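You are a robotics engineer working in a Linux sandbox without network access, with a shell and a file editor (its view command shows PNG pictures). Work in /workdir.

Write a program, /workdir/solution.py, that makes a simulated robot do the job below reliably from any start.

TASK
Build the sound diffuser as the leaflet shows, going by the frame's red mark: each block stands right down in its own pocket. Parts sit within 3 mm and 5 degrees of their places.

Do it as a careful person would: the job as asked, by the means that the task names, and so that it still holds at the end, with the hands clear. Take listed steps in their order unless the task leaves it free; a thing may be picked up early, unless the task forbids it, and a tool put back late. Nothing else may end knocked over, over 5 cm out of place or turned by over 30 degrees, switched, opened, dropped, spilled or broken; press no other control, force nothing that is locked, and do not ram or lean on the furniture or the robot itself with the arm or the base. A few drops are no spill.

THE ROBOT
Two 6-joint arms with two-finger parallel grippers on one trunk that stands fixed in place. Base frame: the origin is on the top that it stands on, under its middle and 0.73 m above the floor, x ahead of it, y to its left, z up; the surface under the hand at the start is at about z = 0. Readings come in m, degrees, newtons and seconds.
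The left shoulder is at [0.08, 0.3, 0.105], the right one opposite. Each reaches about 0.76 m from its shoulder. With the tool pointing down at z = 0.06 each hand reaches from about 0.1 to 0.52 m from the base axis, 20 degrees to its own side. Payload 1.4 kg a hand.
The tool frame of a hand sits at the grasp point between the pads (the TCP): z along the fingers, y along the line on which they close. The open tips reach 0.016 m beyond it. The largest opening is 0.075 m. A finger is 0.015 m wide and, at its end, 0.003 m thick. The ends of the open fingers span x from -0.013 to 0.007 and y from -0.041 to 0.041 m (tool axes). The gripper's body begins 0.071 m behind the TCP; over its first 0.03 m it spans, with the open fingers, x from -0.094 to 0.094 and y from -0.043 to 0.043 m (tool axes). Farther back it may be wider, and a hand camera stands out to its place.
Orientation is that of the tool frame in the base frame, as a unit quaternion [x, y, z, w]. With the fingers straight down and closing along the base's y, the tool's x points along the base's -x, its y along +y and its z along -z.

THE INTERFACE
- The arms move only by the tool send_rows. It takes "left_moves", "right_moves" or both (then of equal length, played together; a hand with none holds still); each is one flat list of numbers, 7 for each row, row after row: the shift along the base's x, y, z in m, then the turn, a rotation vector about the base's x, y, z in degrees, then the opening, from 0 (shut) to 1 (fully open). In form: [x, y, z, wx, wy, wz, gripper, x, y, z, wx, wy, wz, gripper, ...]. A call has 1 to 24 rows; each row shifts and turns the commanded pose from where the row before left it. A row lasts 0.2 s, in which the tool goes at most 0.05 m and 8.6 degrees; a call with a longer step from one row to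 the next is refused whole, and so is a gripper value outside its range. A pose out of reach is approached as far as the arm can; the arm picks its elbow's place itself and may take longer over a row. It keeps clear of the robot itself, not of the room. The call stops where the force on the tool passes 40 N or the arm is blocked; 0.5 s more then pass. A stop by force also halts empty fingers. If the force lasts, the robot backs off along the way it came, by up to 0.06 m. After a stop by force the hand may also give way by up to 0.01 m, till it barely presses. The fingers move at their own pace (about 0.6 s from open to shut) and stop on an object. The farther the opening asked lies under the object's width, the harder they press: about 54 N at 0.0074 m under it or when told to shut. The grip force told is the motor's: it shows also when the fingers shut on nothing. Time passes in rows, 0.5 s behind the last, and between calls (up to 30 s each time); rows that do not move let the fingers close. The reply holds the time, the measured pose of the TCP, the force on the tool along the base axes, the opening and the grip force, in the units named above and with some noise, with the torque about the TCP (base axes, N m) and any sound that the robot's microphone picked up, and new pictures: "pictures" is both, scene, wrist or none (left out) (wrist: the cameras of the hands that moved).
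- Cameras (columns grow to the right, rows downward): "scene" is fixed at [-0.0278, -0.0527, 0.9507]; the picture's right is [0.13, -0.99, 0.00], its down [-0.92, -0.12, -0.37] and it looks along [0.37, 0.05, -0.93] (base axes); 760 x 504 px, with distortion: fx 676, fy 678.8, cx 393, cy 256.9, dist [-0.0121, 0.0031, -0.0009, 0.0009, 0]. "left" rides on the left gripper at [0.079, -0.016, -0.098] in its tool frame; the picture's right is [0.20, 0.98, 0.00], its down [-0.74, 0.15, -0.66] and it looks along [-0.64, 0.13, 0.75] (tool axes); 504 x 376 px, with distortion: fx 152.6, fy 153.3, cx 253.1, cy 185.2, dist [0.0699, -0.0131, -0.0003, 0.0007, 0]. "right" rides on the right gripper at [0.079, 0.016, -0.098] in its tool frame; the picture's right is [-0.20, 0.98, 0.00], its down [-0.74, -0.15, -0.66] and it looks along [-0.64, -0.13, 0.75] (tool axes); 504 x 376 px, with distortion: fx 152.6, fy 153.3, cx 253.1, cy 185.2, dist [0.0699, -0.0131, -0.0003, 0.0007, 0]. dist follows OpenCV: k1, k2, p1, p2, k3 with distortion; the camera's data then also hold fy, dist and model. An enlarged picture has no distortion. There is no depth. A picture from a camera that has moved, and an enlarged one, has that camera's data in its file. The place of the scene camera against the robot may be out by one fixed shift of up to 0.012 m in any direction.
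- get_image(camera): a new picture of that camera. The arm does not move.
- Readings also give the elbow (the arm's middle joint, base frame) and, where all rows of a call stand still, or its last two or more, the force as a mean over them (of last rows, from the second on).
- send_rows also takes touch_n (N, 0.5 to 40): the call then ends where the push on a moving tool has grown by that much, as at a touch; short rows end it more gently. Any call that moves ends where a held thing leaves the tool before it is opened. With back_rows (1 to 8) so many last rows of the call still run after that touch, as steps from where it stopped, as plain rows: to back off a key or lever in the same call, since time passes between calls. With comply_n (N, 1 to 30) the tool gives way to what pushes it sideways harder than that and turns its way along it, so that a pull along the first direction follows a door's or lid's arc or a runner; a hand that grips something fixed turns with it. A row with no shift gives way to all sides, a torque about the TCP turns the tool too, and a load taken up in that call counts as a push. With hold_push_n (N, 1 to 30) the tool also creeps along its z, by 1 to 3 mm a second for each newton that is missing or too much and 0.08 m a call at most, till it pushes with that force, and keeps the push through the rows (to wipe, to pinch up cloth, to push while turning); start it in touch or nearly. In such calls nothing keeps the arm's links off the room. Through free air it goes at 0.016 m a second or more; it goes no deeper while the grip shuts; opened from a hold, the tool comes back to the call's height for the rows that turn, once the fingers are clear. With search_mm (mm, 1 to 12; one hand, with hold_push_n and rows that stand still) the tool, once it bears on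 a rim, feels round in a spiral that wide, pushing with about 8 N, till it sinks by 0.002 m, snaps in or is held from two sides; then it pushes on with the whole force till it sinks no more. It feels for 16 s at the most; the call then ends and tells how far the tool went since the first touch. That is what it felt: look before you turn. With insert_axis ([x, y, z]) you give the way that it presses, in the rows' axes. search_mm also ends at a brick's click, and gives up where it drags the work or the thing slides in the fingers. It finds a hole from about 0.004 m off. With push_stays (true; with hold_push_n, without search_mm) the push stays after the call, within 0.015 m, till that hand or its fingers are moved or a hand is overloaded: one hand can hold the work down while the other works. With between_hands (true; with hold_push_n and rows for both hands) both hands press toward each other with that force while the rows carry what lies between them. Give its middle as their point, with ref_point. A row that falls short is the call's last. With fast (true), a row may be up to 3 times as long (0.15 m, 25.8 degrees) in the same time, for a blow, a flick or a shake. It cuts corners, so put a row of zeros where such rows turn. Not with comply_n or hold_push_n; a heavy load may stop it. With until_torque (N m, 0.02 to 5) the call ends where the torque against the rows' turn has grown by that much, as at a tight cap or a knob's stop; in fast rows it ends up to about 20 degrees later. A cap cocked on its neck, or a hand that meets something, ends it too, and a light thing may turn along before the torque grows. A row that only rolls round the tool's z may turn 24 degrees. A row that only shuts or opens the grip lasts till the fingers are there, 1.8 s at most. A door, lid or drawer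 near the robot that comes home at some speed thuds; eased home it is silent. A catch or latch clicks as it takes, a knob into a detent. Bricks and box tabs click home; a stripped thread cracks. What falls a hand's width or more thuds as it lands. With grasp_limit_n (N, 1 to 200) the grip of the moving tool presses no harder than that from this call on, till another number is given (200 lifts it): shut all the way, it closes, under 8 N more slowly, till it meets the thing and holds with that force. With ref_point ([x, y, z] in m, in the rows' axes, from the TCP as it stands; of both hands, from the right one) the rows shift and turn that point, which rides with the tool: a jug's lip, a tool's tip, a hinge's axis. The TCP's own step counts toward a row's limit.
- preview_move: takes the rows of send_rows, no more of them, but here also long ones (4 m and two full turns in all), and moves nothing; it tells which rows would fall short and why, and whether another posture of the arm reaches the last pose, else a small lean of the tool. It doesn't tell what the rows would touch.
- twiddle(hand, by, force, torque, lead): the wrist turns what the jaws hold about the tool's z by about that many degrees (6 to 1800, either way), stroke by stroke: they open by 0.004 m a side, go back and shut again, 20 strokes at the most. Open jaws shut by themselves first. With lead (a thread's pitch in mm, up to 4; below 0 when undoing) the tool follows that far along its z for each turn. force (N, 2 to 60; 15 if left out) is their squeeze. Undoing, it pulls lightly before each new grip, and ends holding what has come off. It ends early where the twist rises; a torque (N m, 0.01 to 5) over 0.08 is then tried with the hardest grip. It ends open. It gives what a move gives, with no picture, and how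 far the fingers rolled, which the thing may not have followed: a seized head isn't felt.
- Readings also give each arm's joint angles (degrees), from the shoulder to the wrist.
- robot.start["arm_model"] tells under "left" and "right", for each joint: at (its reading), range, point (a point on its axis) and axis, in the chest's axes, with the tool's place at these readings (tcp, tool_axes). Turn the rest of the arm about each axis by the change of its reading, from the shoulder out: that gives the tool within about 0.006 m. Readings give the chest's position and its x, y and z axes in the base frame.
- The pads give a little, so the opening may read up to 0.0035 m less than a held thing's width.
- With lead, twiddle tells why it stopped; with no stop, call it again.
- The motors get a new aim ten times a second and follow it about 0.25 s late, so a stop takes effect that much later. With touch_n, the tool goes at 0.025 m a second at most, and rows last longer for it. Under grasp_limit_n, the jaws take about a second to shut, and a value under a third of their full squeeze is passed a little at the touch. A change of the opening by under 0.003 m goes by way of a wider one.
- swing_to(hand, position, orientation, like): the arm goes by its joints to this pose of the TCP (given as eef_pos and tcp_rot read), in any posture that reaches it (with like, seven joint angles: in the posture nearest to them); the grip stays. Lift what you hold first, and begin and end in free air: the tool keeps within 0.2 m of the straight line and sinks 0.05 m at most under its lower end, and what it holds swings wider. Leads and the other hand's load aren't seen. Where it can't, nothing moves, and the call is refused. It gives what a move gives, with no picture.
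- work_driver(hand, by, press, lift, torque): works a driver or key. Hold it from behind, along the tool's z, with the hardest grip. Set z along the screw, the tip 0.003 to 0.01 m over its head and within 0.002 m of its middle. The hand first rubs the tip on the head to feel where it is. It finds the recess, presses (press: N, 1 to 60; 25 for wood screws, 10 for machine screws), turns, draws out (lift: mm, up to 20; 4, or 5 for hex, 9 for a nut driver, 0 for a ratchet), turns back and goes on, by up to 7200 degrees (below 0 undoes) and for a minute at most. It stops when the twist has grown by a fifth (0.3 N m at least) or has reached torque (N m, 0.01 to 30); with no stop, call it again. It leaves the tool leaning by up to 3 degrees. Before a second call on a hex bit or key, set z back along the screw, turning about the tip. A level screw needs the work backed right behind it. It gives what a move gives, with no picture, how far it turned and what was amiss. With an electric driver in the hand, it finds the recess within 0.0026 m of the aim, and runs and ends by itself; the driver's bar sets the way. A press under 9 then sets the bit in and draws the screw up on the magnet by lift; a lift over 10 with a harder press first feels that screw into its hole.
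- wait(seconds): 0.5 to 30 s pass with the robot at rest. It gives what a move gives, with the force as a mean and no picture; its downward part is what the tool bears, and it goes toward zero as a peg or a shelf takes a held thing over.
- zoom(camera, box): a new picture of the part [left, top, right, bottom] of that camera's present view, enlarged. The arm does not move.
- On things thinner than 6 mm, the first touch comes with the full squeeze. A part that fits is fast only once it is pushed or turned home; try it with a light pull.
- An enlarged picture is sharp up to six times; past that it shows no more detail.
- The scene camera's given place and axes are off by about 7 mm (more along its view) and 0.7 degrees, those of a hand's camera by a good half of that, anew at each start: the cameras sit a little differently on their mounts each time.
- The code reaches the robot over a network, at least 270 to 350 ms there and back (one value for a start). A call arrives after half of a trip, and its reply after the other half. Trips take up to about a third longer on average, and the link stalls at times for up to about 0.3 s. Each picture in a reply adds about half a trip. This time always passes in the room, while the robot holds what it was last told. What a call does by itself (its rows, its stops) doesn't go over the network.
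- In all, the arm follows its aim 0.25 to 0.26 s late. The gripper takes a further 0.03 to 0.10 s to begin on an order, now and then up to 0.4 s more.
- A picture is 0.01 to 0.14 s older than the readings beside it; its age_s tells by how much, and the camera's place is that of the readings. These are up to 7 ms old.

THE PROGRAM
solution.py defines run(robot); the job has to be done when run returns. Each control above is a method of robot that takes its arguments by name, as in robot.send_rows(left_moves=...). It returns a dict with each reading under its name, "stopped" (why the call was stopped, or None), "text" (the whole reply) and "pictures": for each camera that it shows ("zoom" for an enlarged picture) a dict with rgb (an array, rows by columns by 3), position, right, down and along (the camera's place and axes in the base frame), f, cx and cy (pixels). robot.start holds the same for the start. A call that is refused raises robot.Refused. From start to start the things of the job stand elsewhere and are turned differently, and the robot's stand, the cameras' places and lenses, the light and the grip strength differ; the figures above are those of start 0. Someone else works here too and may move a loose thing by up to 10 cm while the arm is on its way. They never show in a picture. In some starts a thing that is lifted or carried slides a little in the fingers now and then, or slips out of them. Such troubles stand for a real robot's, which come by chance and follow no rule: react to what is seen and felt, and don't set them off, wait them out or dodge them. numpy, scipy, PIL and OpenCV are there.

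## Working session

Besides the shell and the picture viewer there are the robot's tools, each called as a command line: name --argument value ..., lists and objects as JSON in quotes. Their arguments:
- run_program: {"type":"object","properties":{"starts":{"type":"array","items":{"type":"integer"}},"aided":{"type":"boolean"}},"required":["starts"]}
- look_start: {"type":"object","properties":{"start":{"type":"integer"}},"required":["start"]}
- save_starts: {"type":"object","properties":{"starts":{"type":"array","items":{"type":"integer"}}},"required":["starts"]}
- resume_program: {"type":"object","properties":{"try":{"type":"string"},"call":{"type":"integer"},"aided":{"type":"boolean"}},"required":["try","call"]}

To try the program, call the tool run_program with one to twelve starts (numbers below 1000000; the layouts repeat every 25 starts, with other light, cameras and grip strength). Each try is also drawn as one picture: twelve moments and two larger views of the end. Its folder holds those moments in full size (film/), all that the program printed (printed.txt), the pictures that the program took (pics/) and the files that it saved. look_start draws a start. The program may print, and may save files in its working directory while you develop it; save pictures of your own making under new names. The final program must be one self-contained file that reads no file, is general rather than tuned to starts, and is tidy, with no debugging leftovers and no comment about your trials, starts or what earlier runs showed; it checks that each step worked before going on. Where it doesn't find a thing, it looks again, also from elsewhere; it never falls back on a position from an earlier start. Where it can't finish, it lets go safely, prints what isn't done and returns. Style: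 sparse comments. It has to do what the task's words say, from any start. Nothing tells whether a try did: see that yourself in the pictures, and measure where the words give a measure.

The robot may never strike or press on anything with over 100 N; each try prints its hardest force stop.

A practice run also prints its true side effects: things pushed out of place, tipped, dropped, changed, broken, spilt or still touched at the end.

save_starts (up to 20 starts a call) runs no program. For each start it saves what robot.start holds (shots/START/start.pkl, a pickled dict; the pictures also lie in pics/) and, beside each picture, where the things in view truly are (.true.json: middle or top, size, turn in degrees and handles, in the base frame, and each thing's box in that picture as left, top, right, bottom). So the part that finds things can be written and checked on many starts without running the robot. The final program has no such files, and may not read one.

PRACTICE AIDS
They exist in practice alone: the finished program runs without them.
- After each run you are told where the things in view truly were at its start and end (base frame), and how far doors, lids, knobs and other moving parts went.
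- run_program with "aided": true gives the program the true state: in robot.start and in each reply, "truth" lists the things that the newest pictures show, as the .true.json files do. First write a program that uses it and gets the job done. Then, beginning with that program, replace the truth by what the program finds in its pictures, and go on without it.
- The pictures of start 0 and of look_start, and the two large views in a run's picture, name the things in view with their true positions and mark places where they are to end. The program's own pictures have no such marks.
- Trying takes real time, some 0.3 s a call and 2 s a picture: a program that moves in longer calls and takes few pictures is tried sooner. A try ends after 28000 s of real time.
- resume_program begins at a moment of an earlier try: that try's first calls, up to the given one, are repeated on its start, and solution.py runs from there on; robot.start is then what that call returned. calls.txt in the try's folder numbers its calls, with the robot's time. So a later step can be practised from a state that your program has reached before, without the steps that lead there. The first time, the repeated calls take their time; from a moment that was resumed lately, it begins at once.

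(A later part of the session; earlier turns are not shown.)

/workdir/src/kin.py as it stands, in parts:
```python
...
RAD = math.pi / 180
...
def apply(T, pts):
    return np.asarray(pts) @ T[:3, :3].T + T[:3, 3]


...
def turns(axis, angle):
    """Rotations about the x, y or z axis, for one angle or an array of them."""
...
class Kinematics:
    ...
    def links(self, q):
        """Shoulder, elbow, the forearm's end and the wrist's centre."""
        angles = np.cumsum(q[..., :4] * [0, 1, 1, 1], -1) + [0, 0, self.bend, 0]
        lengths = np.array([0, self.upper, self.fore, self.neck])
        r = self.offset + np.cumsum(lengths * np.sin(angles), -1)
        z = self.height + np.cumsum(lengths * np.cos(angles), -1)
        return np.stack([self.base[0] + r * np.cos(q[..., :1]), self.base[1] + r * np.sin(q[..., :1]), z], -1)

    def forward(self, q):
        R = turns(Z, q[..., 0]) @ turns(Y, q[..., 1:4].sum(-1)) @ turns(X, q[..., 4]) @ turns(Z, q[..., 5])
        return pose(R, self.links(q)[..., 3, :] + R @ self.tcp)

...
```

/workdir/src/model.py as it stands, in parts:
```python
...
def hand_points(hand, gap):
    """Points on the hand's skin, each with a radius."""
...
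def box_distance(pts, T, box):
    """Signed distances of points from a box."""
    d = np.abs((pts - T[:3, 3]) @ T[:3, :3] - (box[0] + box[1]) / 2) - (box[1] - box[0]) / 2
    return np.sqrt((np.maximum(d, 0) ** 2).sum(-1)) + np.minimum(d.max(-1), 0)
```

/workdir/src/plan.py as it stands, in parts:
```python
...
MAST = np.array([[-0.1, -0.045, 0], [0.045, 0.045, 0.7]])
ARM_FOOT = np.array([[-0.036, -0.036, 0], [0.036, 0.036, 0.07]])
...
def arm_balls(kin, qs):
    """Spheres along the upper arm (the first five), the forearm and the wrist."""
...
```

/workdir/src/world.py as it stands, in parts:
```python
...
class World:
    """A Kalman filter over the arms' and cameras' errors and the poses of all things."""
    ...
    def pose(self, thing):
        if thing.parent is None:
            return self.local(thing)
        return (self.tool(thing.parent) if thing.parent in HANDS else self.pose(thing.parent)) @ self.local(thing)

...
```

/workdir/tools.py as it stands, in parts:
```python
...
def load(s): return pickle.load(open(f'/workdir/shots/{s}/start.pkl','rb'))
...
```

```bash
cd /workdir && cat src/find.py src/plan.py
```

```text
# ---------------------------------------------------------------- finding things

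UPRIGHT, LYING = np.eye(3), turns(Y, math.pi / 2)


def grid(low, high, step):
    return np.stack(np.meshgrid(*map(np.arange, low, high, np.broadcast_to(step, len(low)))), -1).reshape(-1, len(low))


def turned_at(places, axes):
    """Poses with each of the axes at each of the places."""
    return pose(np.tile(axes, (len(places), 1, 1)), np.repeat(places, len(axes), 0))


def match_many(pic, kind, poses, tolerance):
    parts = [pic.match(COARSE[kind], poses[k:k + 1500], tolerance) for k in range(0, len(poses), 1500)]
    return np.concatenate(parts, 1) if parts else np.zeros((2, 0))


def peaks(poses, score, least, count, spacing):
    """The best poses, no two of them close together."""
    found = []
    while len(found) < count and len(score) and score.max() > least:
        found.append(poses[score.argmax()])
        score = score * (np.linalg.norm(poses[:, :3, 3] - found[-1][:3, 3], axis=1) > spacing)
    return found


def frame_guesses(pic):
    """Poses of the frame that put its mark on something red and fit the picture."""
    places = grid([0.0, -0.8, RIM], [0.6, 0.8, RIM + 1e-3], 0.004)
    like, in_view = pic.colour_at(places, RED)
    places = places[(like > 0.5) & in_view]
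    places = places[RANDOM.permutation(len(places))[:250]]
    poses = turned_at(places, turns(Z, np.arange(0, 360, 5) * RAD)) @ pose(None, [(INNER + OUTER) / 2, 0, -RIM])
    score, shown = match_many(pic, FRAME, poses, 0.008)
    return peaks(poses, score * np.minimum(1, shown / 0.6), 0.2, 3, 0.03)


def support(pictures, kind, T, solids):
    """A function that tells for nudges of T how well all the pictures together bear them out."""
    shape, views = COARSE[kind], []
    for pic in pictures:
        if pic.match(shape, T[None], 0.005)[1][0] > 0.05:
            views.append((pic, pic.unhidden(apply(T, shape.points), solids)))

    def score(xs, tolerance):
        poses = nudge_all(T, xs)
        total, weight = np.zeros(len(xs)), np.full(len(xs), 0.3)
        for pic, clear in views:
            good, shown = pic.match(shape, poses, max(tolerance, 0.002), clear)
            w = shown ** 2 * (0.3 + good)
            total, weight = total + w * good, weight + w
        return total / weight

    return score


def refine(pictures, kind, T, solids, step, tolerance):
    score = support(pictures, kind, T, solids)
    T = nudged(T, home_in(score, np.r_[np.zeros((1, 6)), RANDOM.normal(size=(60, 6)) * step], step, tolerance, 5))
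    return support(pictures, kind, T, solids)(np.zeros((1, 6)), 0.002)[0], T


def find_leaflets(pictures, middle):
    """Sheets that lean back behind the frame: paper inside their lower and side edges, none outside."""
    lower, sides = grid([-0.19], [0.2], 0.038)[:, 0], grid([0.02], [0.2], 0.035)[:, 0]
    points = []
    for sign, d in ((1, 0.004), (1, 0.012), (1, 0.03), (-1, -0.004), (-1, -0.012), (-1, -0.03)):
        points += [(min(d, 0) * 0.9, y, max(d, d / 2), sign) for y in lower]
        points += [(0, side * (0.21 - d), z, sign) for z in sides for side in (1, -1)]
    points = np.array(points)

    def score(poses):
        pts, total = points[:, :3] @ poses[:, :3, :3].transpose(0, 2, 1) + poses[:, None, :3, 3], 0
        for pic in pictures:
            paper, in_view = pic.colour_at(pts, PAPER)
            table = pic.colour_at(pts, TABLE)[0]
            total += (in_view * np.where(points[:, 3] > 0, paper - 2 * table, table / 2 - paper)).mean(1)
        return total

    places = grid([middle[0] + 0.05, middle[1] - 0.8, 0], [0.7, middle[1] + 0.8, 1e-3], [0.008, 0.016, 1])
    poses = turned_at(places, turns(Y, np.array([LEAFLET_LEAN])))
    step, found = spread([0, 0, 1.5], [5, 10, 0]), []
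    for T in peaks(poses, score(poses), 0.03, 4, 0.42):
        T = nudged(T, home_in(lambda xs, _: score(nudge_all(T, xs)), np.zeros((8, 6)), step, 0))
        found.append((score(T[None])[0], T))
    return found


def block_guesses(pic, kind, places, axes, solids):
    """The likeliest poses of a block in one picture, from these middles and turns."""
    around = np.r_[[[0, 0, 0]], 0.009 * AXES, -0.009 * AXES]
    like, in_view = pic.colour_at(places[:, None] + around, kind)
    places = places[in_view[:, 0] & ((like * in_view).sum(1) > 0.55 * in_view.sum(1))]
    places = places[pic.unhidden(places, solids)]
    poses = turned_at(places, axes)
    score, shown = match_many(pic, kind, poses, 0.004)
    return peaks(poses, score * np.minimum(1, shown / 0.6), 0.35, 5, 0.02)


# ---------------------------------------------------------------- planning

TRAVEL, RUNG = 0.02, 0.01
MAST = np.array([[-0.1, -0.045, 0], [0.045, 0.045, 0.7]])
ARM_FOOT = np.array([[-0.036, -0.036, 0], [0.036, 0.036, 0.07]])


class Planner:
    """Collision checks and paths for one arm, with the things as they are now known."""

    def __init__(self, world, hand, gap, load=None, without=()):
        self.world, self.hand, self.kin = world, hand, world.kin[hand]
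        self.points, self.pivot = hand_points(hand, gap), np.zeros((1, 3))
        self.camera_end = len(self.points)
        if load is not None:
            self.pivot = apply(load[1], CORNERS * FINE[load[0]].bounds[1])
            pts = apply(load[1], block_points(load[0]))
            self.points = np.r_[self.points, np.c_[pts, np.zeros(len(pts))]]
        self.boxes = world.zones + [(np.eye(4), MAST)] + [(T, LEAFLET) for T in world.leaflets]
        self.boxes += [(pose(None, world.foot(h)), ARM_FOOT) for h in HANDS]
        self.boxes += [(world.pose(t), FINE[t.kind].bounds) for t in world.things()
                       if t not in without and t.parent not in HANDS]
        other = HANDS[hand == "left"]
        q = world.kin[other].inverse(world.reading[other]) if world.parked(other) else PARK[other]
        skin = hand_points(other, OPENING)
        skin = apply(world.tool_at(other, q), np.r_[skin[::9], skin[-5:]][:, :3])
        self.other = np.r_[arm_balls(world.kin[other], q[None])[0], np.c_[skin, np.full(len(skin), 0.04)]]

    def clearance(self, qs):
        """The least distance from anything, for each set of angles."""
        qs, points = np.array(qs), self.points
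        tools = self.world.tool_at(self.hand, qs)
        pts = points[:, :3] @ tools[:, :3, :3].transpose(0, 2, 1) + tools[:, None, :3, 3]
        balls = arm_balls(self.kin, qs)
        few = np.r_[0:len(points):5, self.camera_end - 5:self.camera_end]
        own = np.linalg.norm(pts[:, few, None] - balls[:, None, :5, :3], axis=3) - balls[:, None, :5, 3]
        least = np.minimum((own.min(2) - points[few, 3]).min(1), (pts[..., 2] - points[:, 3]).min(1))
        pts = np.concatenate([pts, balls[:, 3:, :3]], 1)
        radius = np.r_[points[:, 3], balls[0, 3:, 3]]
        few = np.r_[few, len(points):len(radius)]
        for T, box in self.boxes:
            near = np.flatnonzero((box_distance(pts[:, few], T, box) - radius[few]).min(1) < 0.07)
            if len(near):
                least[near] = np.minimum(least[near], (box_distance(pts[near], T, box) - radius).min(1))
        other = np.linalg.norm(pts[:, few, None] - self.other[:, :3], axis=3) - self.other[:, 3]
        return np.minimum(least, (other.min(2) - radius[few]).min(1) - 0.01)

    def climb(self, q, rise):
        """Straight up, the fingers swinging outward where the wrist needs it."""
        path, T = [q], self.world.tool_at(self.hand, q)
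        for _ in range(round(rise / RUNG)):
            T = shifted(T, [0, 0, RUNG])
            axis = np.array([math.sin(path[-1][0]), -math.cos(path[-1][0]), 0])
            ends = apply(T, self.pivot)
            about = ends[np.argsort(ends[:, 2])[:4]].mean(0)
            for swing in np.arange(0, 6, 0.5) * RAD:
                S = nudged(T, np.r_[swing * axis, 0, 0, 0], about)
                q = self.world.angles(self.hand, S, min(2 * RAD, self.kin.room(path[0])))
                if q is not None:
                    break
            if q is None:
                break
            path.append(q)
            T = S
        return path

    def line(self, a, b):
        n = int(np.abs((b - a) * [0.5, 0.5, 0.45, 0.3, 0.25, 0.15]).sum() / 0.015) + 1
        return [a + (b - a) * k / n for k in range(n + 1)]

    def column(self, q, rise=0.2):
        """The part of the climb from q that is no tighter than q itself, and the clearance along it."""
        path = self.climb(q, rise)
        room = self.clearance(path)
        tight = np.flatnonzero(room < min(room[0] - 0.001, 0.002))
        n = tight[0] if len(tight) else len(path)
        return path[:n], room[:n]

    def route(self, a, b, above=0.0, tries=100):
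        """Three legs from a to b: up, across and down, as low as is clear. None if there is no way."""
        height = [self.world.tool_at(self.hand, q)[2, 3] for q in (a, b)]
        columns = [self.column(q, max(height) + 0.16 - z) for q, z in zip((a, b), height)]
        exits = []
        for (path, room), low in zip(columns, (0, round(above / RUNG))):
            if len(room) <= low:
                return None
            clear = low + np.flatnonzero(room[low:] >= min(TRAVEL, room[low:].max()))
            exits.append(np.union1d(clear[::3], clear[-1:]))
        pairs = sorted(((i, j) for i in exits[0] for j in exits[1]),
                       key=lambda p: p[0] + p[1] + 0.5 * abs((height[0] - height[1]) / RUNG + p[0] - p[1]))
        (up, up_room), (down, down_room) = columns

        def clear(path, i, j):
            need = min(TRAVEL - 0.004, up_room[i] - 0.001, max(down_room[j], 0.008) - 0.001)
            return self.clearance(path[1::4] or path).min() >= need and self.clearance(path).min() >= need

        for i, j in pairs:
            across = self.line(up[i], down[j])
            if clear(across, i, j):
                return [up[:i + 1], across, down[j::-1]]
        for _ in range(tries):
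            i, j = pairs[RANDOM.integers(len(pairs))]
            via = (up[i] + down[j]) / 2 + RANDOM.normal(size=6) * [0.2, 0.3, 0.3, 0.3, 0.25, 0.5]
            via[1] -= 0.25
            if self.kin.room(via) > 2 * RAD and self.clearance([via])[0] >= TRAVEL:
                across = self.line(up[i], via) + self.line(via, down[j])[1:]
                if clear(across, i, j):
                    return [up[:i + 1], across, down[j::-1]]
        return None

    def viewpoints(self, target, radius, earlier):
        """Angles from which the hand's camera has a good view of a patch of the table, the best first."""
        qs = RANDOM.uniform(np.array([-125, -45, 45, 30, -50, -112]) * RAD,
                            np.array([125, 45, 145, 84, 50, 112]) * RAD, (20000, 6))
        tools = self.world.tool_at(self.hand, qs)
        cameras = tools @ self.world.mounted(self.hand)
        ray = target - cameras[:, :3, 3]
        c = (ray[:, None] + radius * np.r_[AXES[:2], -AXES[:2], 0.3 * AXES[2:]]) @ cameras[:, :3, :3]
        shown = (np.abs(c[..., 0]) < 1.5 * c[..., 2]) & (c[..., 1] > -1.1 * c[..., 2]) & (c[..., 1] < 0.15 * c[..., 2])
        distance = np.linalg.norm(ray, axis=1)
        fresh = np.min([np.linalg.norm(cameras[:, :3, 3] - p, axis=1) for p in earlier] + [0 * distance + 0.15], 0)
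        merit = 3 * shown.mean(1) - ray[:, 2] / distance - distance + 3 * fresh - 2 * (tools[:, 2, 3] < 0.14)
        for batch in np.argsort(-merit)[:3000].reshape(-1, 50):
            yield from qs[batch[self.clearance(qs[batch]) >= TRAVEL]]


def arm_balls(kin, qs):
    """Spheres along the upper arm (the first five), the forearm and the wrist."""
    shoulder, elbow, end, wrist = kin.links(qs).transpose(1, 0, 2)[:, :, None]
    ahead = np.cross(turns(Z, qs[:, :1])[..., 1], end - wrist) / kin.neck
    t = np.linspace(0, 1, 5)[:, None]
    centres = np.concatenate([shoulder + t * (elbow - shoulder), elbow + t[1:] * (end - elbow),
                              wrist, wrist + 0.06 * ahead], 1)
    return np.dstack([centres, np.tile([0.04] * 4 + [0.05] + [0.04] * 6, (len(qs), 1))])


# ---------------------------------------------------------------- choosing a move

OPEN_GAP, RELEASE_GAP, GATE = 0.055, 0.049, 0.004
QUARTERS = pose(turns(Z, np.arange(4) * math.pi / 2))
SYMMETRIES = np.r_[QUARTERS, pose(turns(X, math.pi)) @ QUARTERS]


def holds(kind):
    """Poses of the tool in a block's axes, each with its cost."""
    found = []
    for lean in (10, 0, 20, 30, 38, 46, 55, -10, -20, -30, -40):
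        R = tool_axes(0, lean * RAD)
        for depth, cost in ((0.019, 0), (0.013, 1)) if kind else ((0.014, 0), (0.010, 1.5)):
            height = LENGTHS[kind] / 2 - depth - (R @ [0, 0, FINGER[0, 0]])[2]
            found.append((pose(R, [-(R @ [-0.005, 0, 0.006])[0], 0, height]), cost + (abs(lean - 10) / 25) ** 2))
    return found


class Stop:
    """One end of a move: the block at pose T, held by the tool at hold in the block's axes."""

    def __init__(self, T, hold, cost, pocket=None):
        self.T, self.hold, self.cost, self.pocket = T, hold, cost, pocket
        self.q = self.open = None


def reachable(planner, stops, least, rise):
    """The stops at which the hand has room and from which it can rise straight, the easiest first."""
    world, kept = planner.world, []
    for stop in stops:
        tool = stop.T @ stop.hold
        stop.q = world.angles(planner.hand, tool, 4 * RAD) if tool[2, 2] < -0.3 else None
        if stop.q is not None and world.angles(planner.hand, shifted(tool, [0, 0, rise])) is not None:
            kept.append(stop)
    rooms = planner.clearance([stop.q for stop in kept]) if kept else []
    for stop, room in zip(kept, rooms):
        stop.cost += max(0, 1 - room / (least + 0.008)) * 3 + max(0, 1 - planner.kin.room(stop.q) / (12 * RAD))
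    return sorted((stop for stop, room in zip(kept, rooms) if room >= least), key=lambda stop: stop.cost)


def picks(world, hand, block, grips, without=()):
    stops = [Stop(T, hold, cost) for T in world.pose(block) @ SYMMETRIES for hold, cost in grips]
    return reachable(Planner(world, hand, OPEN_GAP, None, [block, *without]), stops, 0.003, 0.02)


def places(world, hand, goals, grips, without=()):
    """Goals are pairs of a pose and a pocket, or None for the table."""
    stops = [Stop(T, hold, 0, pocket) for goal, pocket in goals for T in goal @ QUARTERS for hold, _ in grips]
    return reachable(Planner(world, hand, RELEASE_GAP, None, without), stops, 0.001, 0.03)


def gate_pose(stop):
    """Where the tool is when the block's foot is just over the rim of its pocket, or the table."""
    return shifted(stop.T @ stop.hold, [0, 0, GATE + (RIM - FLOOR if stop.pocket else 0)])


def way_in(world, hand, block, stop, loaded, without=()):
    """Whether there is a clear column over the stop, for the open hand or for the block in it."""
    if stop.open is None:
        load = (block.kind, inv(stop.hold))
        q = world.angles(hand, gate_pose(stop)) if loaded else stop.q
        room = Planner(world, hand, SIDE, load, [block, *without]).column(q)[1]
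        empty = Planner(world, hand, RELEASE_GAP if loaded else OPEN_GAP, None, [block, *without]).column(stop.q)[1]
        stop.open = room.max() > 0.012 and len(empty) > 3 and empty[3:].max() > 0.012 and room[0] > -0.002
    return stop.open


def best_move(world, blocks, goals, without=()):
    """The easiest hand, block, pick and place that brings one of the blocks to one of the goals, or None."""
    grips, pairs = holds(blocks[0].kind), []
    for hand in HANDS:
        if not world.calibrated(hand):
            continue
        ends = places(world, hand, goals, grips, [*without, *(blocks if len(blocks) == 1 else [])])
        ways = {pocket: sum(end.pocket == pocket for end in ends) for _, pocket in goals}
        for block in blocks:
            for start in picks(world, hand, block, grips, without) if ends else []:
                for end in ends:
                    if end.hold is start.hold:
                        cost = start.cost + end.cost + block.failures + 0.01 * ways[end.pocket] + 0.3 * world.parked(hand)
                        pairs.append((cost + 0.2 * abs(start.q[5] - end.q[5]), hand, block, start, end))
    routes = 0
    for _, hand, block, start, end in sorted(pairs, key=lambda pair: pair[0]):
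        if way_in(world, hand, block, end, True, without) and way_in(world, hand, block, start, False, without):
            carry = Planner(world, hand, SIDE, (block.kind, inv(start.hold)), [block, *without])
            if carry.route(start.q, world.angles(hand, gate_pose(end)), tries=20):
                return hand, block, start, end
            routes += 1
            if routes > 12:
                break
    return None
```

```bash
cd /workdir && cat src/move.py src/p4.py src/p5.py dev.py fake.py dry.py t12.py t17.py
```

```text
# ---------------------------------------------------------------- the robot

class Trouble(Exception):
    """A step did not work out; the work goes on from a fresh look."""


class Arms:
    """Sends moves and keeps the readings."""

    def __init__(self, robot, world):
        self.robot, self.world = robot, world
        self.aim = dict(world.reading)
        self.grip = {h: 1.0 for h in HANDS}
        self.reply = robot.start

    def note(self, reply):
        self.reply = reply
        for h in HANDS:
            self.world.reading[h] = read_pose(reply, h)

    def gap(self, hand):
        return self.reply[hand + "_finger_gap"]

    def q(self, hand):
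        return self.world.kin[hand].inverse(self.world.reading[hand])

    def send(self, hand, poses, **options):
        """Runs through the motor poses, a row each. Returns why it stopped early, or None."""
        for k in range(0, len(poses), 24):
            rows, last = [], self.aim[hand]
            for T in poses[k:k + 24]:
                rows += [*(T[:3, 3] - last[:3, 3]), *(rotvec(T[:3, :3] @ last[:3, :3].T) / RAD), self.grip[hand]]
                last = T
            self.note(self.robot.send_rows(**{hand + "_moves": [float(v) for v in rows]}, **options))
            why = self.reply["stopped"] or ("out of reach" if "out of reach" in self.reply["text"] else None)
            self.aim[hand] = self.world.reading[hand] if why else last
            if why:
                return why
        return None

    def follow(self, hand, legs, step=0.04):
        """Goes along the legs of a route, with a short rest at each corner."""
        kin, poses = self.world.kin[hand], [self.aim[hand]]
        for leg in legs:
            if len(leg) > 1:
                poses += thin([poses[-1]] + [kin.forward(q) for q in leg[1:]], step)
                poses.append(poses[-1])
        why = self.send(hand, poses[1:])
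        if why:
            raise Trouble(why)
        self.aim[hand] = blend(self.aim[hand], self.world.reading[hand], 0.2)

    def set_gap(self, hand, gap, **options):
        self.grip[hand] = min(1.0, gap / OPENING)
        return self.send(hand, [self.aim[hand]] * 2, **options)

    def picture(self, camera, box=None):
        if box is None:
            pic = self.robot.get_image(camera=camera)["pictures"][camera]
        else:
            pic = self.robot.zoom(camera=camera, box=[int(v) for v in box])["pictures"]["zoom"]
        return self.wrap(pic, camera)

    def wrap(self, pic, camera):
        w = self.world
        if camera == "scene":
            return Picture(pic, camera, w.tint[camera])
        return Picture(pic, camera, w.tint[camera], w.reading[camera], inv(w.mounted(camera)), self.gap(camera))


def thin(poses, step):
    """As few rows as keep close to the poses and within a row's limits."""
    dense = poses[:1]
    for T in poses[1:]:
        shift, turn = apart(dense[-1], T)
        n = int(max(shift / step, turn / (7.5 * RAD))) + 1
        dense += [blend(dense[-1], T, (k + 1) / n) for k in range(n)]
    rows, i = [], 0
    while i < len(dense) - 1:
        j = i + 1
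        while j < len(dense) - 1:
            shift, turn = apart(dense[i], dense[j + 1])
            bow = apart(blend(dense[i], dense[j + 1], 0.5), blend(dense[(i + j + 1) // 2], dense[(i + j + 2) // 2], 0.5))
            if shift > step or turn > 7.5 * RAD or bow[0] > 0.003 or bow[1] > 1 * RAD:
                break
            j += 1
        rows.append(dense[j])
        i = j
    return rows

import pickle
def zoom_box(w,h,pts,start):
    p=start['pictures'][h]; c=apply(inv(w.tool(h)@w.mounted(h)),pts); px=c[:,:2]/np.maximum(c[:,2:],.02)*p['f']+[p['cx'],p['cy']]
    size=np.array(p['rgb'].shape[1::-1]); lo,hi=np.clip(px.min(0),0,size),np.clip(px.max(0),0,size)
    half=size*np.clip(((hi-lo)/size).max(),.25,.8)/2; mid=np.clip((lo+hi)/2,half,size-half)
    return [int(v) for v in np.r_[mid-half,mid+half]]
def run(robot):
    w=World(robot.start); a=Arms(robot,w); LOG=[]; truth={}
    def note(r):
        for t in r.get('truth') or []: truth[tuple(t['centre'])]=t
    note(a.reply)
    unknown=[(np.eye(4),np.array([[.12,-1,0],[1,1,.17]])),(pose(turns(Y,LEAFLET_LEAN),[.39,0,0]),np.array([[0,-1,0],[.3,1,.31]]))]
    for h in HANDS:
        pl=Planner(w,h,OPENING); up=pl.climb(a.q(h),.2)
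        a.follow(h,[up,pl.line(up[-1],PARK[h])])
    r=robot.get_image(camera='scene'); LOG.append(('scene',r['pictures']['scene'],None,None)); note(r)
    fr=[t for t in truth.values() if 'frame' in t['name']][0]['centre']
    spots=[(fr[0],fr[1],h) for h in HANDS if abs(w.foot(h)[1]-fr[1])<.5]*2
    for x,y in ((.18,.22),(.42,.22),(.18,-.22),(.42,-.22),(.45,0),(.12,0)):
        spots.append((x,fr[1]+y,HANDS[int(fr[1]+y<0)]))
    for h in HANDS:
        pl=Planner(w,h,OPENING,unknown=unknown); earlier=[]
        for x,y,hh in spots:
            if hh!=h: continue
            tg=np.array([x,y,0])
            for q in pl.viewpoints(tg,.17,earlier):
                legs=pl.route(a.q(h),q)
                if legs: break
            else: print('no view',h,tg); continue
            a.follow(h,legs)
            box=zoom_box(w,h,tg+np.r_[.2*AXES[:2],-.2*AXES[:2],.1*AXES[2:]],robot.start)
            r=robot.zoom(camera=h,box=box); earlier.append(np.array(r['pictures']['zoom']['position'])); note(r)
            print(h,np.round(tg,2),np.round(q/RAD),np.round(earlier[-1],2),box)
            LOG.append((h,r['pictures']['zoom'],w.reading[h],a.gap(h)))
        a.follow(h,pl.route(a.q(h),PARK[h]))
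    pickle.dump((robot.start,LOG,list(truth.values())),open('log.pkl','wb'))

import pickle
def run(robot):
    w=World(robot.start); a=Arms(robot,w); OUT=[]
    for h in HANDS:
        pl=Planner(w,h,OPENING); up=pl.climb(a.q(h),.08)
        a.follow(h,[up,pl.line(up[-1],PARK[h])])
    h='left'; kin=w.kin[h]; rng=np.random.default_rng(1); n=0
    while n<420:
        if n<300:
            r=rng.uniform(.075,.15); az=rng.uniform(-1.2,.6); p=[.06+r*math.cos(az),.3+r*math.sin(az),rng.uniform(.025,.12)]
        else:
            r=rng.uniform(.06,.13); az=rng.uniform(0,1.6); p=[r*math.cos(az),r*math.sin(az),rng.uniform(.025,.12)]
        T=pose(tool_axes(rng.uniform(-3,3),rng.uniform(-40,40)*RAD),p); q=kin.inverse(T)
        if q is None or kin.room(q)<3*RAD: continue
        n+=1
        mid=kin.inverse(shifted(T,[.07,0,.03])); mid=q if mid is None or kin.room(mid)<0 else mid
        P=[kin.forward(PARK[h]+(mid-PARK[h])*t) for t in (.33,.66,1)]+[T]; rows=[]; last=a.aim[h]
        for S in P: rows+=[*(S[:3,3]-last[:3,3]),*(rotvec(S[:3,:3]@last[:3,:3].T)/RAD),.73]; last=S
        try: t=robot.preview_move(left_moves=[float(v) for v in rows])['text']
        except robot.Refused as e: t='REFUSED '+str(e)
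        OUT.append((q,t))
    pickle.dump(OUT,open('log.pkl','wb'))
# dev: everything but the job
import pickle, json, time, glob, sys
for _f in ('kin','model','see','world','find','plan','move'): exec(compile(open(f'/workdir/src/{_f}.py').read(),_f,'exec'))
np.set_printoptions(precision=3,suppress=True,linewidth=220)
KN={'short block':0,'medium block':1,'long block':2,'extra long block':3,'diffuser frame':4}
def bodies_of(things):
    return [(KN[t['name']],pose(turns(Z,(t['yaw']+90)*RAD),[*t['centre'][:2],0 if 'frame' in t['name'] else t['centre'][2]])) for t in things if t['name'] in KN]
def montage(ims,cols,path,scale=1.0):
    h=max(i.shape[0] for i in ims); w=max(i.shape[1] for i in ims)
    M=np.zeros(((len(ims)+cols-1)//cols*h,cols*w,3),np.uint8)
    for k,i in enumerate(ims): M[k//cols*h:k//cols*h+i.shape[0],k%cols*w:k%cols*w+i.shape[1]]=i
    if scale!=1: M=cv2.resize(M,None,fx=scale,fy=scale,interpolation=cv2.INTER_AREA)
    cv2.imwrite(path,M[...,::-1])
def draw(P,bodies,z=1,mask=True):
    im=cv2.resize(P.rgb,None,fx=z,fy=z,interpolation=cv2.INTER_CUBIC)
    if mask: cv2.drawContours(im,cv2.findContours(cv2.resize(P.usable.astype('u1'),None,fx=z,fy=z),cv2.RETR_LIST,cv2.CHAIN_APPROX_NONE)[0],-1,(255,0,255),1)
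    sol=[(FINE[k].boxes,T) for k,T in bodies]
    for k,T in bodies:
        pts=apply(T,FINE[k].at); px,d=P.project(pts[P.unhidden(pts,sol)])
        for u in px[(d>.02)&(np.abs(px).max(1)<2000)]: cv2.circle(im,tuple(int(v) for v in ((u+.5)*z-.5)*16),10,(0,255,0) if k<5 else (0,0,255),-1,cv2.LINE_AA,4)
    return im
def mkpic(w,h,p,reading,gap):
    return Picture(p,h,w.tint[h]) if h=='scene' else Picture(p,h,w.tint[h],reading,inv(w.mounted(h)),gap)
# dry run without physics: perfect tracking, start pictures
from tools import *
import copy
class Fake:
    class Refused(Exception): pass
    def __init__(s,n): s.start=load(n); s.start['truth']=truth(n); s.r=copy.deepcopy(s.start); s.n=0; s.rows=0
    def send_rows(s,**kw):
        s.n+=1;s.r=dict(s.r)
        for h in HANDS:
            if h+'_moves' in kw:
                T=toolT(s.r,h)
                for r in np.reshape(kw[h+'_moves'],(-1,7)):
                    assert np.linalg.norm(r[:3])<=.05 and np.linalg.norm(r[3:6])<=8.6,r
                    T=nudged(T,np.r_[r[3:6]*RAD,r[:3]]);s.rows+=1
                s.r[h+'_eef_pos']=list(T[:3,3]);s.r[h+'_tcp_rot']=list(Rotation.from_matrix(T[:3,:3]).as_quat())
        return s.r
    def get_image(s,camera,box=None):
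        p=dict(s.start['pictures'][camera])
        if camera in HANDS:
            C=toolT(s.r,camera)@inv(toolT(s.start,camera))@camT(p);p.update(position=C[:3,3],right=C[:3,0],down=C[:3,1],along=C[:3,2])
        return {'pictures':{camera:p,'zoom':p}}
    zoom=get_image
import sys,os,time
sys.path.insert(0,'/workdir')
from fake import Fake
import importlib
import solution
os.chdir('/workdir/tmp/dry')
for n in map(int,sys.argv[1:]):
    f=Fake(n); t=time.time()
    solution.run(f); print('calls',f.n,'rows',f.rows,time.time()-t)
exec(open('dev.py').read())
def overlap(w,kind,T):
    pts=apply(T,block_points(kind)*.85)
    return any(box_distance(np.r_[pts,[T[:3,3]]],w.pose(t),FINE[t.kind].bounds).min()<0 for t in w.things())
for n in sys.argv[1:]:
    st,LOG,tr=pickle.load(open(f'runs/007_start{n}/log.pkl','rb')); B=bodies_of(tr)
    w=World(st); t0=time.time()
    pics=[mkpic(w,*l) for l in LOG[1:]+LOG[:1]]
    for p in pics:
        if p.camera!='scene': w.new_posture(p.camera)
        p.T=w.camera(p)
        if not w.frame.known:
            g=frame_guesses(p)
            if g: w.set(w.frame,g[0],spread([.1,.1,8],[30,30,.3]))
        if w.frame.known: w.sight(p,w.frame)
    for h in HANDS: w.new_posture(h)
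    for p in pics: p.T=w.camera(p)
    t1=time.time(); mid=w.pose(w.frame)[:3,3]
    L=find_leaflets(pics,w.solids(),mid)
    print(n,'leaflets',[(round(s,2),T[:2,3].round(3).tolist(),round(yaw_of(T)/RAD,1)) for s,T in L],round(time.time()-t1,1))
    w.leaflets=[T for s,T in L if s>.3]
    t1=time.time()
    for kind in (TEAL,ORANGE,BROWN,CREAM):
        solids=w.solids(); z=LENGTHS[kind]/2
        places=grid([0,mid[1]-.45,z],[.66,mid[1]+.45,z+1e-3],.005); axes=turns(Z,np.arange(0,90,15)*RAD)
        G=[]
        for p in pics:
            for T in block_guesses(p,kind,places,axes,solids):
                if all(np.linalg.norm(T[:3,3]-S[:3,3])>.008 for S in G): G.append(T)
        R=sorted([refine(pics,kind,T,solids,spread([0,0,6],[3,3,0]),.004) for T in G],key=lambda r:-r[0]); o=[]
        miss=[b for b in w.blocks if b.kind==kind]
        for s,T in R:
            if overlap(w,kind,T) or s<.25: continue
            d=min([(np.linalg.norm(T[:2,3]-S[:2,3]),wrap(yaw_of(T)-yaw_of(S),math.pi/2)) for k,S in B if k==kind])
            o.append(f'{s:.2f}:'+(f'{d[0]*1000:.0f}mm/{d[1]/RAD:.0f}' if d[0]<.02 else f'?{T[:2,3].round(2)}'))
            if miss: w.set(miss.pop(),T,spread([.2,.2,3],[3,3,.3]))
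        print('  ',kind,len(G),' '.join(o))
    print('   t',round(time.time()-t1,1))
    bod=[(t.kind,w.pose(t)) for t in w.things()]+[(5,T) for T in w.leaflets]
    montage([cv2.resize(draw(p,bod),(504,376)) for p in pics],4,f'tmp/s{n}.png',.9)
exec(open('dev.py').read())
for n in map(int,sys.argv[1:]):
    st=pickle.load(open(f'shots/{n}/start.pkl','rb')); w=World(st); allt={}
    for m in (n,n+25):
      for f in glob.glob(f'shots/{m}/pics/*.true.json'):
        for t in json.load(open(f))['things']: allt[(t['name'],*np.round(t['centre'],2))]=t
    for k,T in bodies_of(allt.values()):
        free=[w.frame] if k==4 else [b for b in w.blocks if b.kind==k and not b.known]
        if free and not any(np.linalg.norm(w.pose(b)[:3,3]-T[:3,3])<.03 for b in w.things()): w.set(free[0],T,spread(1,1))
    if not w.frame.known: print(n,'no frame'); continue
    F=w.pose(w.frame); fy=F[1,3]
    front=[w.pose(b)[0,3]+.04 for b in w.blocks if b.known and abs(w.pose(b)[1,3]-fy)<.2]
    lx=max(front+[F[0,3]+.135])
    w.leaflets=[pose(turns(Y,LEAFLET_LEAN),[lx,fy,0]),pose(turns(Y,LEAFLET_LEAN),[lx-.055,fy+.525,0])]
    w.zones=[(np.eye(4),np.array([[.12,fy+.43,-1],[1,2,.19]])),(np.eye(4),np.array([[.12,-2,-1],[1,fy-.45,.19]]))]
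    for h in HANDS: w.reading[h]=w.kin[h].forward(PARK[h]); w.sightings[h]=2*(abs(w.foot(h)[1]-fy)<.55)
    o=[];t=time.time()
    for kind in range(4):
        pockets=[(r,c) for r in range(4) for c in range(4) if PATTERN[r][c]==kind]
        while True:
            bl=[b for b in w.blocks if b.kind==kind and b.known and b.pocket is None]
            if not bl: break
            m=best_move(w,bl,[(F@pocket_pose(*p),p) for p in pockets])
            if m is None:
                b=bl[0]; p=pockets[0]
                o.append(f"FAIL({kind},{[(w.pose(b)[:2,3].round(2).tolist(),[len(picks(w,h,b,holds(kind))) for h in HANDS]) for b in bl]},{[(p,[len(places(w,h,[(F@pocket_pose(*p),p)],holds(kind))) for h in HANDS]) for p in pockets]})")
            else:
                h,b,s,e=m; p=e.pocket; o.append(f"{h[0]}{math.degrees(math.asin(s.hold[0,2])):.0f}"+('*' if s.cost+e.cost>4 else ''))
            w.set(b,pocket_pose(*p),spread(1,1),w.frame); b.pocket=p; pockets.remove(p)
    print(n,len(o),' '.join(o),round(time.time()-t))
```

```bash
cd /workdir && cat > t18.py <<'E'
exec(open('dev.py').read())
import re,collections
L=pickle.load(open('runs/008_start2/log.pkl','rb'))
c=collections.Counter(re.sub(r'[-\d.]+','#',t) for q,t in L)
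for k,v in c.most_common(25): print(v,k[:400]); print()
E
python3 t18.py; ls start0/pics runs runs/008_start2
```

```text
190 every row is in reach

106 left hand would fall short: row # (row #: the arm would meet the robot's body; short by # m and # degrees; no clear posture reaches the last pose from here; it does with the tool turned by [#, #, #] degrees about the base axes)

88 left hand would fall short: row # (row #: the arm would meet the robot's body; short by # m and # degrees; no clear posture reaches the last pose from here)

26 left hand would fall short: row #, # (row #: the arm would meet the robot's body; short by # m and # degrees; no clear posture reaches the last pose from here)

8 left hand would fall short: row #, # (row #: the arm would meet the robot's body; short by # m and # degrees; no clear posture reaches the last pose from here; it does with the tool turned by [#, #, #] degrees about the base axes)

2 left hand would fall short: row # (row #: the arm would meet the robot's body; short by # m and # degrees; another posture of the arm reaches the last pose)

runs:
002_start1
004_start0
005_start3
006_start5
006_start6
007_start0
007_start12
007_start18
007_start20
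007_start3
007_start34
007_start40
007_start7
008_start2

runs/008_start2:
calls.txt
film
film.png
log.pkl
pics
printed.txt
solution.py

start0/pics:
000_left.json
000_left.png
000_right.json
000_right.png
000_scene.json
000_scene.png
```

View /workdir/start0/pics/000_scene.png

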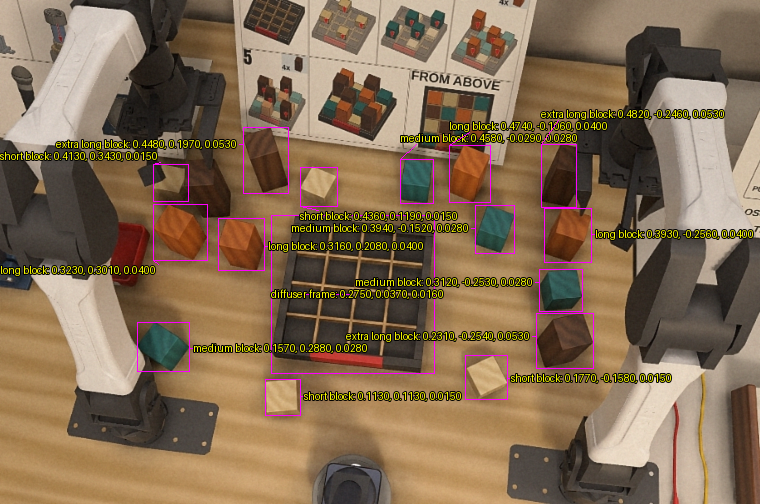

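```bash
cd /workdir && cat > t18.py <<'E'
exec(open('dev.py').read())
import re,collections
L=pickle.load(open('runs/008_start2/log.pkl','rb'))
st=pickle.load(open('shots/2/start.pkl','rb')); w=World(st); h='left'; kin=w.kin[h]
print(kin.base,kin.offset,kin.height,kin.upper,kin.fore,kin.neck,kin.tcp)
P=hand_points(h,.055); rows=[]
for i,(q,t) in enumerate(L):
    bad='fall short' in t
    T=kin.forward(q); pts=apply(T,P[:,:3]); B=arm_balls(kin,q[None])[0]
    d=np.linalg.norm(pts[:,None]-B[None,:5,:3],axis=2)-B[:5,3]-P[:,3:]
    own=d.min(); k=np.unravel_index(d.argmin(),d.shape)
    foot=(box_distance(pts,pose(None,w.foot(h)),ARM_FOOT)-P[:,3]).min()
    allp=np.r_[np.c_[pts,P[:,3]],B[3:]]
    mast=(box_distance(allp[:,:3],np.eye(4),MAST)-allp[:,3]).min()
    m=re.search(r'short by ([\d.]+) m and ([\d.]+)',t)
    rows.append((i,bad,own,foot,mast,k[0],k[1],float(m[1]) if m else 0,(pts[:,2]-P[:,3]).min()))
R=np.array(rows,float)
for name,sel,col in (('own',R[:,0]<300,np.minimum(R[:,2],R[:,3])),('mast',R[:,0]>=300,np.minimum(R[:,2],np.minimum(R[:,3],R[:,4])))):
    print(name)
    for a in np.arange(-.06,.07,.005):
        s=sel&(col>=a)&(col<a+.005)
        if s.any(): print(f'{a:.3f} n={s.sum()} bad={R[s,1].sum():.0f}')
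print(len(P))
for r in R[(R[:,1]==1)&(np.minimum(R[:,2],np.minimum(R[:,3],R[:,4]))>0.0)]: print(r,np.round(L[int(r[0])][0]/RAD))
E
python3 t18.py
```

```text
[0.06 0.3 ] 0.020000249998437525 0.1048 0.26401784030629444 0.25222571240854885 0.07401076685382935 [ 0.044 -0.     0.166]
own
-0.055 n=1 bad=1
-0.050 n=3 bad=3
-0.045 n=3 bad=3
-0.040 n=3 bad=3
-0.035 n=13 bad=13
-0.030 n=15 bad=15
-0.025 n=17 bad=17
-0.020 n=21 bad=21
-0.015 n=19 bad=19
-0.010 n=21 bad=19
-0.005 n=20 bad=14
-0.000 n=23 bad=17
0.005 n=27 bad=18
0.010 n=21 bad=10
0.015 n=20 bad=3
0.020 n=20 bad=2
0.025 n=13 bad=1
0.030 n=10 bad=0
0.035 n=11 bad=0
0.040 n=9 bad=0
0.045 n=6 bad=0
0.055 n=2 bad=0
0.060 n=2 bad=0
mast
-0.060 n=5 bad=4
-0.055 n=6 bad=4
-0.050 n=3 bad=2
-0.045 n=11 bad=8
-0.040 n=6 bad=3
-0.035 n=8 bad=2
-0.030 n=5 bad=1
-0.025 n=9 bad=3
-0.020 n=3 bad=1
-0.015 n=6 bad=1
-0.010 n=7 bad=2
-0.005 n=8 bad=1
-0.000 n=7 bad=0
0.005 n=2 bad=1
0.010 n=6 bad=0
0.015 n=1 bad=1
0.025 n=3 bad=0
0.035 n=3 bad=0
0.040 n=1 bad=0
0.050 n=1 bad=0
161
[  2.      1.      0.011   0.034   0.155 109.      0.      0.01    0.039] [ 26. -30. 147.  68.  15. -72.]
[  3.      1.      0.008   0.035   0.033 158.      1.      0.025   0.046] [-77. -10. 134.  73.  -8.  24.]
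[ 10.      1.      0.002   0.047   0.114 158.      1.      0.062   0.068] [-59. -47. 141.  69.  -6. -18.]
[ 26.      1.      0.002   0.024   0.044 115.      0.      0.019   0.053] [-78. -23. 143.  75. -17.  48.]
[ 28.      1.      0.017   0.038   0.157 137.      0.      0.003   0.035] [ 35. -23. 146.  67.  18. -61.]
[ 32.      1.      0.01    0.02    0.028 135.      0.      0.039   0.02 ] [-92. -23. 152.  63. -23.  62.]
[ 36.      1.      0.007   0.025   0.146 113.      0.      0.014   0.068] [ -3. -11. 140.  80.  24. -36.]
[41.     1.     0.005  0.034  0.144 71.     0.     0.012  0.067] [-39. -29. 137.  77.  -6.  47.]
[44.     1.     0.006  0.032  0.14  47.     0.     0.012  0.084] [-44. -22. 133.  83. -10.  35.]
[47.     1.     0.005  0.04   0.167 95.     0.     0.015  0.059] [ -8. -37. 140.  78.  22.  90.]
[ 50.      1.      0.002   0.029   0.204 143.      0.      0.013   0.028] [-11. -33. 146.  65.   2.  39.]
[ 73.      1.      0.006   0.03    0.156 115.      0.      0.013   0.055] [-43. -17. 144.  75. -25.  46.]
[ 75.      1.      0.025   0.034   0.048 119.      0.      0.005   0.028] [-73.   1. 138.  69. -20.  33.]
[79.     1.     0.01   0.056  0.107 85.     0.     0.008  0.086] [ 46. -36. 139.  77.  18. -90.]
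[ 81.      1.      0.007   0.03    0.201 158.      1.      0.005   0.029] [-19. -22. 143.  67.  -5.  31.]
[ 95.      1.      0.002   0.006   0.133 156.      0.      0.024   0.038] [  2. -29. 157.  64.  35. -69.]
[111.      1.      0.004   0.021   0.2    57.      0.      0.013   0.059] [ 29.  -7. 135.  80.  13. -23.]
[122.      1.      0.008   0.03    0.118 119.      0.      0.012   0.042] [-55.  -9. 141.  73. -19.  36.]
[130.      1.      0.013   0.043   0.167 143.      0.      0.01    0.025] [-13. -34. 146.  64.  16.  76.]
[138.      1.      0.002   0.03    0.162  37.      0.      0.011   0.087] [ 12. -40. 135.  80.  -4. -34.]
[140.      1.      0.002   0.053   0.128 158.      0.      0.006   0.094] [-19. -53. 140.  69.  31.  50.]
[142.      1.      0.005   0.046   0.124  83.      0.      0.007   0.07 ] [ 28. -47. 140.  74.  20.  58.]
[147.      1.      0.021   0.039   0.088 141.      0.      0.005   0.012] [-57. -27. 146.  58.  -5. -61.]
[148.      1.      0.007   0.03    0.08  117.      0.      0.015   0.041] [-45. -35. 143.  69. -12. -72.]
[158.      1.      0.009   0.046   0.04  158.      0.      0.066   0.08 ] [ 56. -56. 142.  78.  33.  63.]
[179.      1.      0.004   0.027   0.142 113.      0.      0.018   0.027] [ 28. -36. 147.  68.  -5. -83.]
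[192.      1.      0.018   0.022   0.144 141.      0.      0.009   0.01 ] [ -7.   1. 145.  63.  23. -36.]
[209.      1.      0.014   0.032   0.085  55.      0.      0.004   0.086] [-67. -36. 134.  81.  -0.  68.]
[211.      1.      0.004   0.011   0.202  57.      0.      0.012   0.051] [ 11.   0. 136.  79.  14. -19.]
[216.      1.      0.001   0.014   0.125  83.      0.      0.02    0.043] [-50. -15. 139.  74.  -9.  26.]
[218.      1.      0.007   0.044   0.06  158.      1.      0.017   0.021] [-70. -10. 138.  64.  -6.  26.]
[225.      1.      0.01    0.041   0.114  83.      0.      0.007   0.071] [ 39. -38. 137.  77.  20.  78.]
[229.      1.      0.017   0.04    0.042  67.      0.      0.004   0.065] [-83. -34. 139.  76.  -1.  73.]
[230.      1.      0.002   0.026   0.198 117.      0.      0.016   0.032] [ 31.  -7. 142.  71.  16. -30.]
[233.      1.      0.011   0.037   0.148 113.      0.      0.006   0.056] [  3. -32. 141.  74.   8. -65.]
[235.      1.      0.013   0.028   0.054  95.      0.      0.007   0.051] [-72. -21. 138.  73.  -8.  40.]
[239.      1.      0.006   0.032   0.145  45.      0.      0.012   0.08 ] [ 34. -29. 134.  80.   4. -40.]
[240.      1.      0.006   0.042   0.186  79.      0.      0.012   0.065] [-19. -37. 140.  78.  -2.  77.]
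[242.      1.      0.004   0.031   0.113 119.      0.      0.019   0.057] [ 47. -33. 140.  82.  29. 107.]
[243.      1.      0.003   0.024   0.123  53.      0.      0.018   0.082] [ -7. -39. 136.  83.  -3. -71.]
[247.      1.      0.006   0.034   0.094  81.      0.      0.011   0.068] [-41. -39. 138.  76. -16. -70.]
[249.      1.      0.02    0.03    0.151 137.      0.      0.028   0.023] [ 73. -17. 148.  63.  22. -57.]
[254.      1.      0.014   0.047   0.158 105.      0.      0.005   0.087] [  8. -25. 139.  82.  26. -57.]
[256.      1.      0.005   0.033   0.173 143.      0.      0.012   0.025] [-14. -37. 147.  62.  12.  55.]
[268.      1.      0.011   0.031   0.137 107.      0.      0.012   0.027] [-38. -32. 145.  68.   5. 102.]
[269.      1.      0.011   0.04    0.185 105.      0.      0.008   0.031] [  9. -34. 146.  68.  -1. -95.]
[282.      1.      0.005   0.036   0.11  158.      1.      0.013   0.04 ] [-42. -43. 146.  64.   9.  35.]
[286.      1.      0.005   0.014   0.091 143.      0.      0.025   0.011] [-63. -21. 150.  63. -15.  52.]
[287.      1.      0.004   0.037   0.085 158.      2.      0.018   0.042] [-61.   5. 129.  77.  -6.  10.]
[291.      1.      0.012   0.025   0.128 119.      0.      0.006   0.028] [-46. -17. 141.  67.  -8.  35.]
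[341.      1.      0.074   0.08    0.018 131.      0.      0.051   0.011] [-126.  -11.  145.   49.  -23.   82.]
[397.      1.      0.074   0.082   0.009 129.      0.      0.006   0.04 ] [-64. -11. 146.  50.  39. -82.]
```

```bash
cd /workdir && cat >> t18.py <<'E'
print('---- good, near')
out=[]
for i,(q,t) in enumerate(L[:300]):
    T=kin.forward(q); r=np.linalg.norm(T[:2,3]-kin.base)
    if 'fall short' not in t and r<.115:
        az=math.atan2(*(T[:2,3]-kin.base)[::-1]); Rl=turns(Z,-az)@T[:3,:3]
        out.append((r,T[2,3],Rl[0,2],Rl[1,2],q[5]/RAD,R[i,2],R[i,3]))
for o in sorted(out): print(np.round(o,3))
E
python3 t18.py | sed -n '/---- good/,$p'
```

```text
---- good, near
[  0.081   0.063  -0.169  -0.118 -17.571   0.008   0.021]
[ 0.085  0.077 -0.387 -0.093 -5.481  0.004  0.034]
[  0.085   0.034  -0.396  -0.426 -14.933   0.018   0.003]
[ 0.09   0.027 -0.582 -0.1   -3.137 -0.002  0.034]
[ 0.096  0.078 -0.103 -0.021 -7.104 -0.004  0.049]
[ 0.097  0.078 -0.48  -0.011 -0.522  0.001  0.039]
[  0.098   0.057  -0.327  -0.242 -15.88    0.022   0.027]
[  0.099   0.044  -0.177  -0.128 -19.479   0.019   0.029]
[ 0.101  0.112 -0.106 -0.03  -9.826  0.015  0.059]
[ 0.102  0.044 -0.391 -0.009 -0.59  -0.009  0.043]
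[ 0.102  0.106 -0.205  0.184 21.707  0.009  0.033]
[  0.103   0.082  -0.059  -0.068 -31.417   0.013   0.037]
[ 0.103  0.084 -0.065 -0.012 -7.013 -0.001  0.057]
[  0.104   0.084   0.025   0.017 -25.53    0.021   0.033]
[ 0.106  0.048 -0.332 -0.045 -3.83  -0.004  0.044]
[  0.107   0.04   -0.27   -0.252 -20.52    0.03    0.032]
[ 0.107  0.064 -0.613 -0.005 -0.171  0.007  0.046]
[ 0.107  0.108 -0.039  0.19  46.54   0.017  0.037]
[  0.107   0.115   0.16    0.2   -50.334   0.019   0.055]
[ 0.11   0.107  0.224 -0.186 40.693  0.019  0.057]
[ 0.11   0.068 -0.509 -0.154 -6.642  0.017  0.042]
[ 0.11   0.038  0.033 -0.036 36.054  0.011  0.039]
[ 0.111  0.083 -0.289  0.443 22.944  0.016  0.03 ]
[ 0.112  0.077 -0.52   0.252  9.698  0.003  0.038]
[ 0.113  0.081 -0.242  0.556 24.516  0.02   0.031]
[ 0.113  0.11   0.023 -0.064 56.042  0.02   0.052]
[  0.114   0.062  -0.274  -0.369 -23.815   0.031   0.032]
[  0.114   0.095  -0.163  -0.46  -30.697   0.023   0.036]
[  0.114   0.09   -0.164  -0.36  -31.891   0.023   0.037]
[  0.115   0.102  -0.055  -0.019 -12.982   0.024   0.053]
```

```bash
cd /workdir && cat > t19.py <<'E'
exec(open('dev.py').read())
from scipy.optimize import minimize, differential_evolution
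L=pickle.load(open('runs/008_start2/log.pkl','rb'))
st=pickle.load(open('shots/2/start.pkl','rb')); w=World(st); h='left'; kin=w.kin[h]
P=hand_points(h,.055)
Q=np.array([q for q,t in L]); bad=np.array(['fall short' in t for q,t in L])
T=kin.forward(Q); pts=P[:,:3]@T[:,:3,:3].transpose(0,2,1)+T[:,None,:3,3]
lk=kin.links(Q); Rz=turns(Z,Q[:,0])
loc=(pts-np.r_[kin.base,0])@Rz   # in yaw frame
up=(pts-lk[:,None,0])@(Rz@turns(Y,Q[:,1]))  # upper arm frame, z along
def bd(p,lo,hi):
    d=np.abs(p-(lo+hi)/2)-(hi-lo)/2
    return np.sqrt((np.maximum(d,0)**2).sum(-1))+np.minimum(d.max(-1),0)
def own(x,s=slice(0,300)):
    a=bd(loc[s],np.array([-.03,-x[0],0]),np.array([x[1],x[0],x[2]]))
    b=bd(up[s],np.array([-x[3],-x[4],0]),np.array([x[3],x[4],.26]))
    return (np.minimum(a,b)-P[:,3]).min(1)-x[5]
def loss(x): 
    c=own(x); return np.logaddexp(0,np.where(bad[:300],c,-c)/.002).mean()
r=differential_evolution(loss,[(0,.06),(0,.08),(.05,.15),(0,.05),(0,.05),(0,.04)],maxiter=25,popsize=10,seed=0)
print(r.x,r.fun); c=own(r.x); print('wrong',[(round(v,3),b) for v,b in zip(c,bad[:300]) if (v>0)==b])
B=arm_balls(kin,Q)
allp=np.concatenate([np.dstack([pts,np.tile(P[:,3],(len(Q),1))]),B[:,3:]],1)[300:]
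o=own(r.x,slice(300,None))
def mast(x):
    rr=np.linalg.norm(allp[...,:2]-[x[4],0],axis=2)
    def cyl(R,top):
        a,b=rr-R,allp[...,2]-top
        return np.hypot(np.maximum(a,0),np.maximum(b,0))+np.minimum(np.maximum(a,b),0)
    return np.minimum((np.minimum(cyl(x[0],x[1]),cyl(x[2],1))-allp[...,3]).min(1)-x[3],o)
def loss2(x): 
    c=mast(x); return np.logaddexp(0,np.where(bad[300:],c,-c)/.002).mean()
r=differential_evolution(loss2,[(0,.07),(0,.2),(0,.06),(0,.03),(-.05,.02)],maxiter=25,popsize=10,seed=0)
print(r.x,r.fun); c=mast(r.x); print('wrong',[(round(v,3),b) for v,b in zip(c,bad[300:]) if (v>0)==b])
E
python3 t19.py; ls runs/008_start2/film
```

```text
[0.016 0.064 0.105 0.011 0.033 0.012] 0.225025086642502
wrong [(np.float64(0.002), np.True_), (np.float64(-0.003), np.False_), (np.float64(-0.006), np.False_), (np.float64(0.006), np.True_), (np.float64(-0.007), np.False_), (np.float64(0.006), np.True_), (np.float64(-0.002), np.False_), (np.float64(-0.003), np.False_), (np.float64(-0.001), np.False_), (np.float64(-0.004), np.False_), (np.float64(0.004), np.True_), (np.float64(0.0), np.True_), (np.float64(-0.017), np.False_), (np.float64(-0.005), np.False_), (np.float64(-0.002), np.False_), (np.float64(0.0), np.True_), (np.float64(0.005), np.True_), (np.float64(0.001), np.True_), (np.float64(0.002), np.True_), (np.float64(-0.015), np.False_), (np.float64(0.007), np.True_), (np.float64(0.001), np.True_), (np.float64(-0.001), np.False_)]
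[ 0.07   0.09   0.007  0.    -0.025] 0.294354735013362
wrong [(np.float64(-0.001), np.False_), (np.float64(0.002), np.True_), (np.float64(0.002), np.True_), (np.float64(0.002), np.True_), (np.float64(-0.005), np.False_), (np.float64(-0.002), np.False_), (np.float64(-0.015), np.False_), (np.float64(-0.009), np.False_), (np.float64(0.002), np.True_), (np.float64(-0.01), np.False_), (np.float64(0.003), np.True_), (np.float64(0.002), np.True_)]
00_0s.png
01_16s.png
02_32s.png
03_42s.png
04_58s.png
05_73s.png
06_89s.png
07_105s.png
08_124s.png
09_137s.png
10_161s.png
11_180s.png
```

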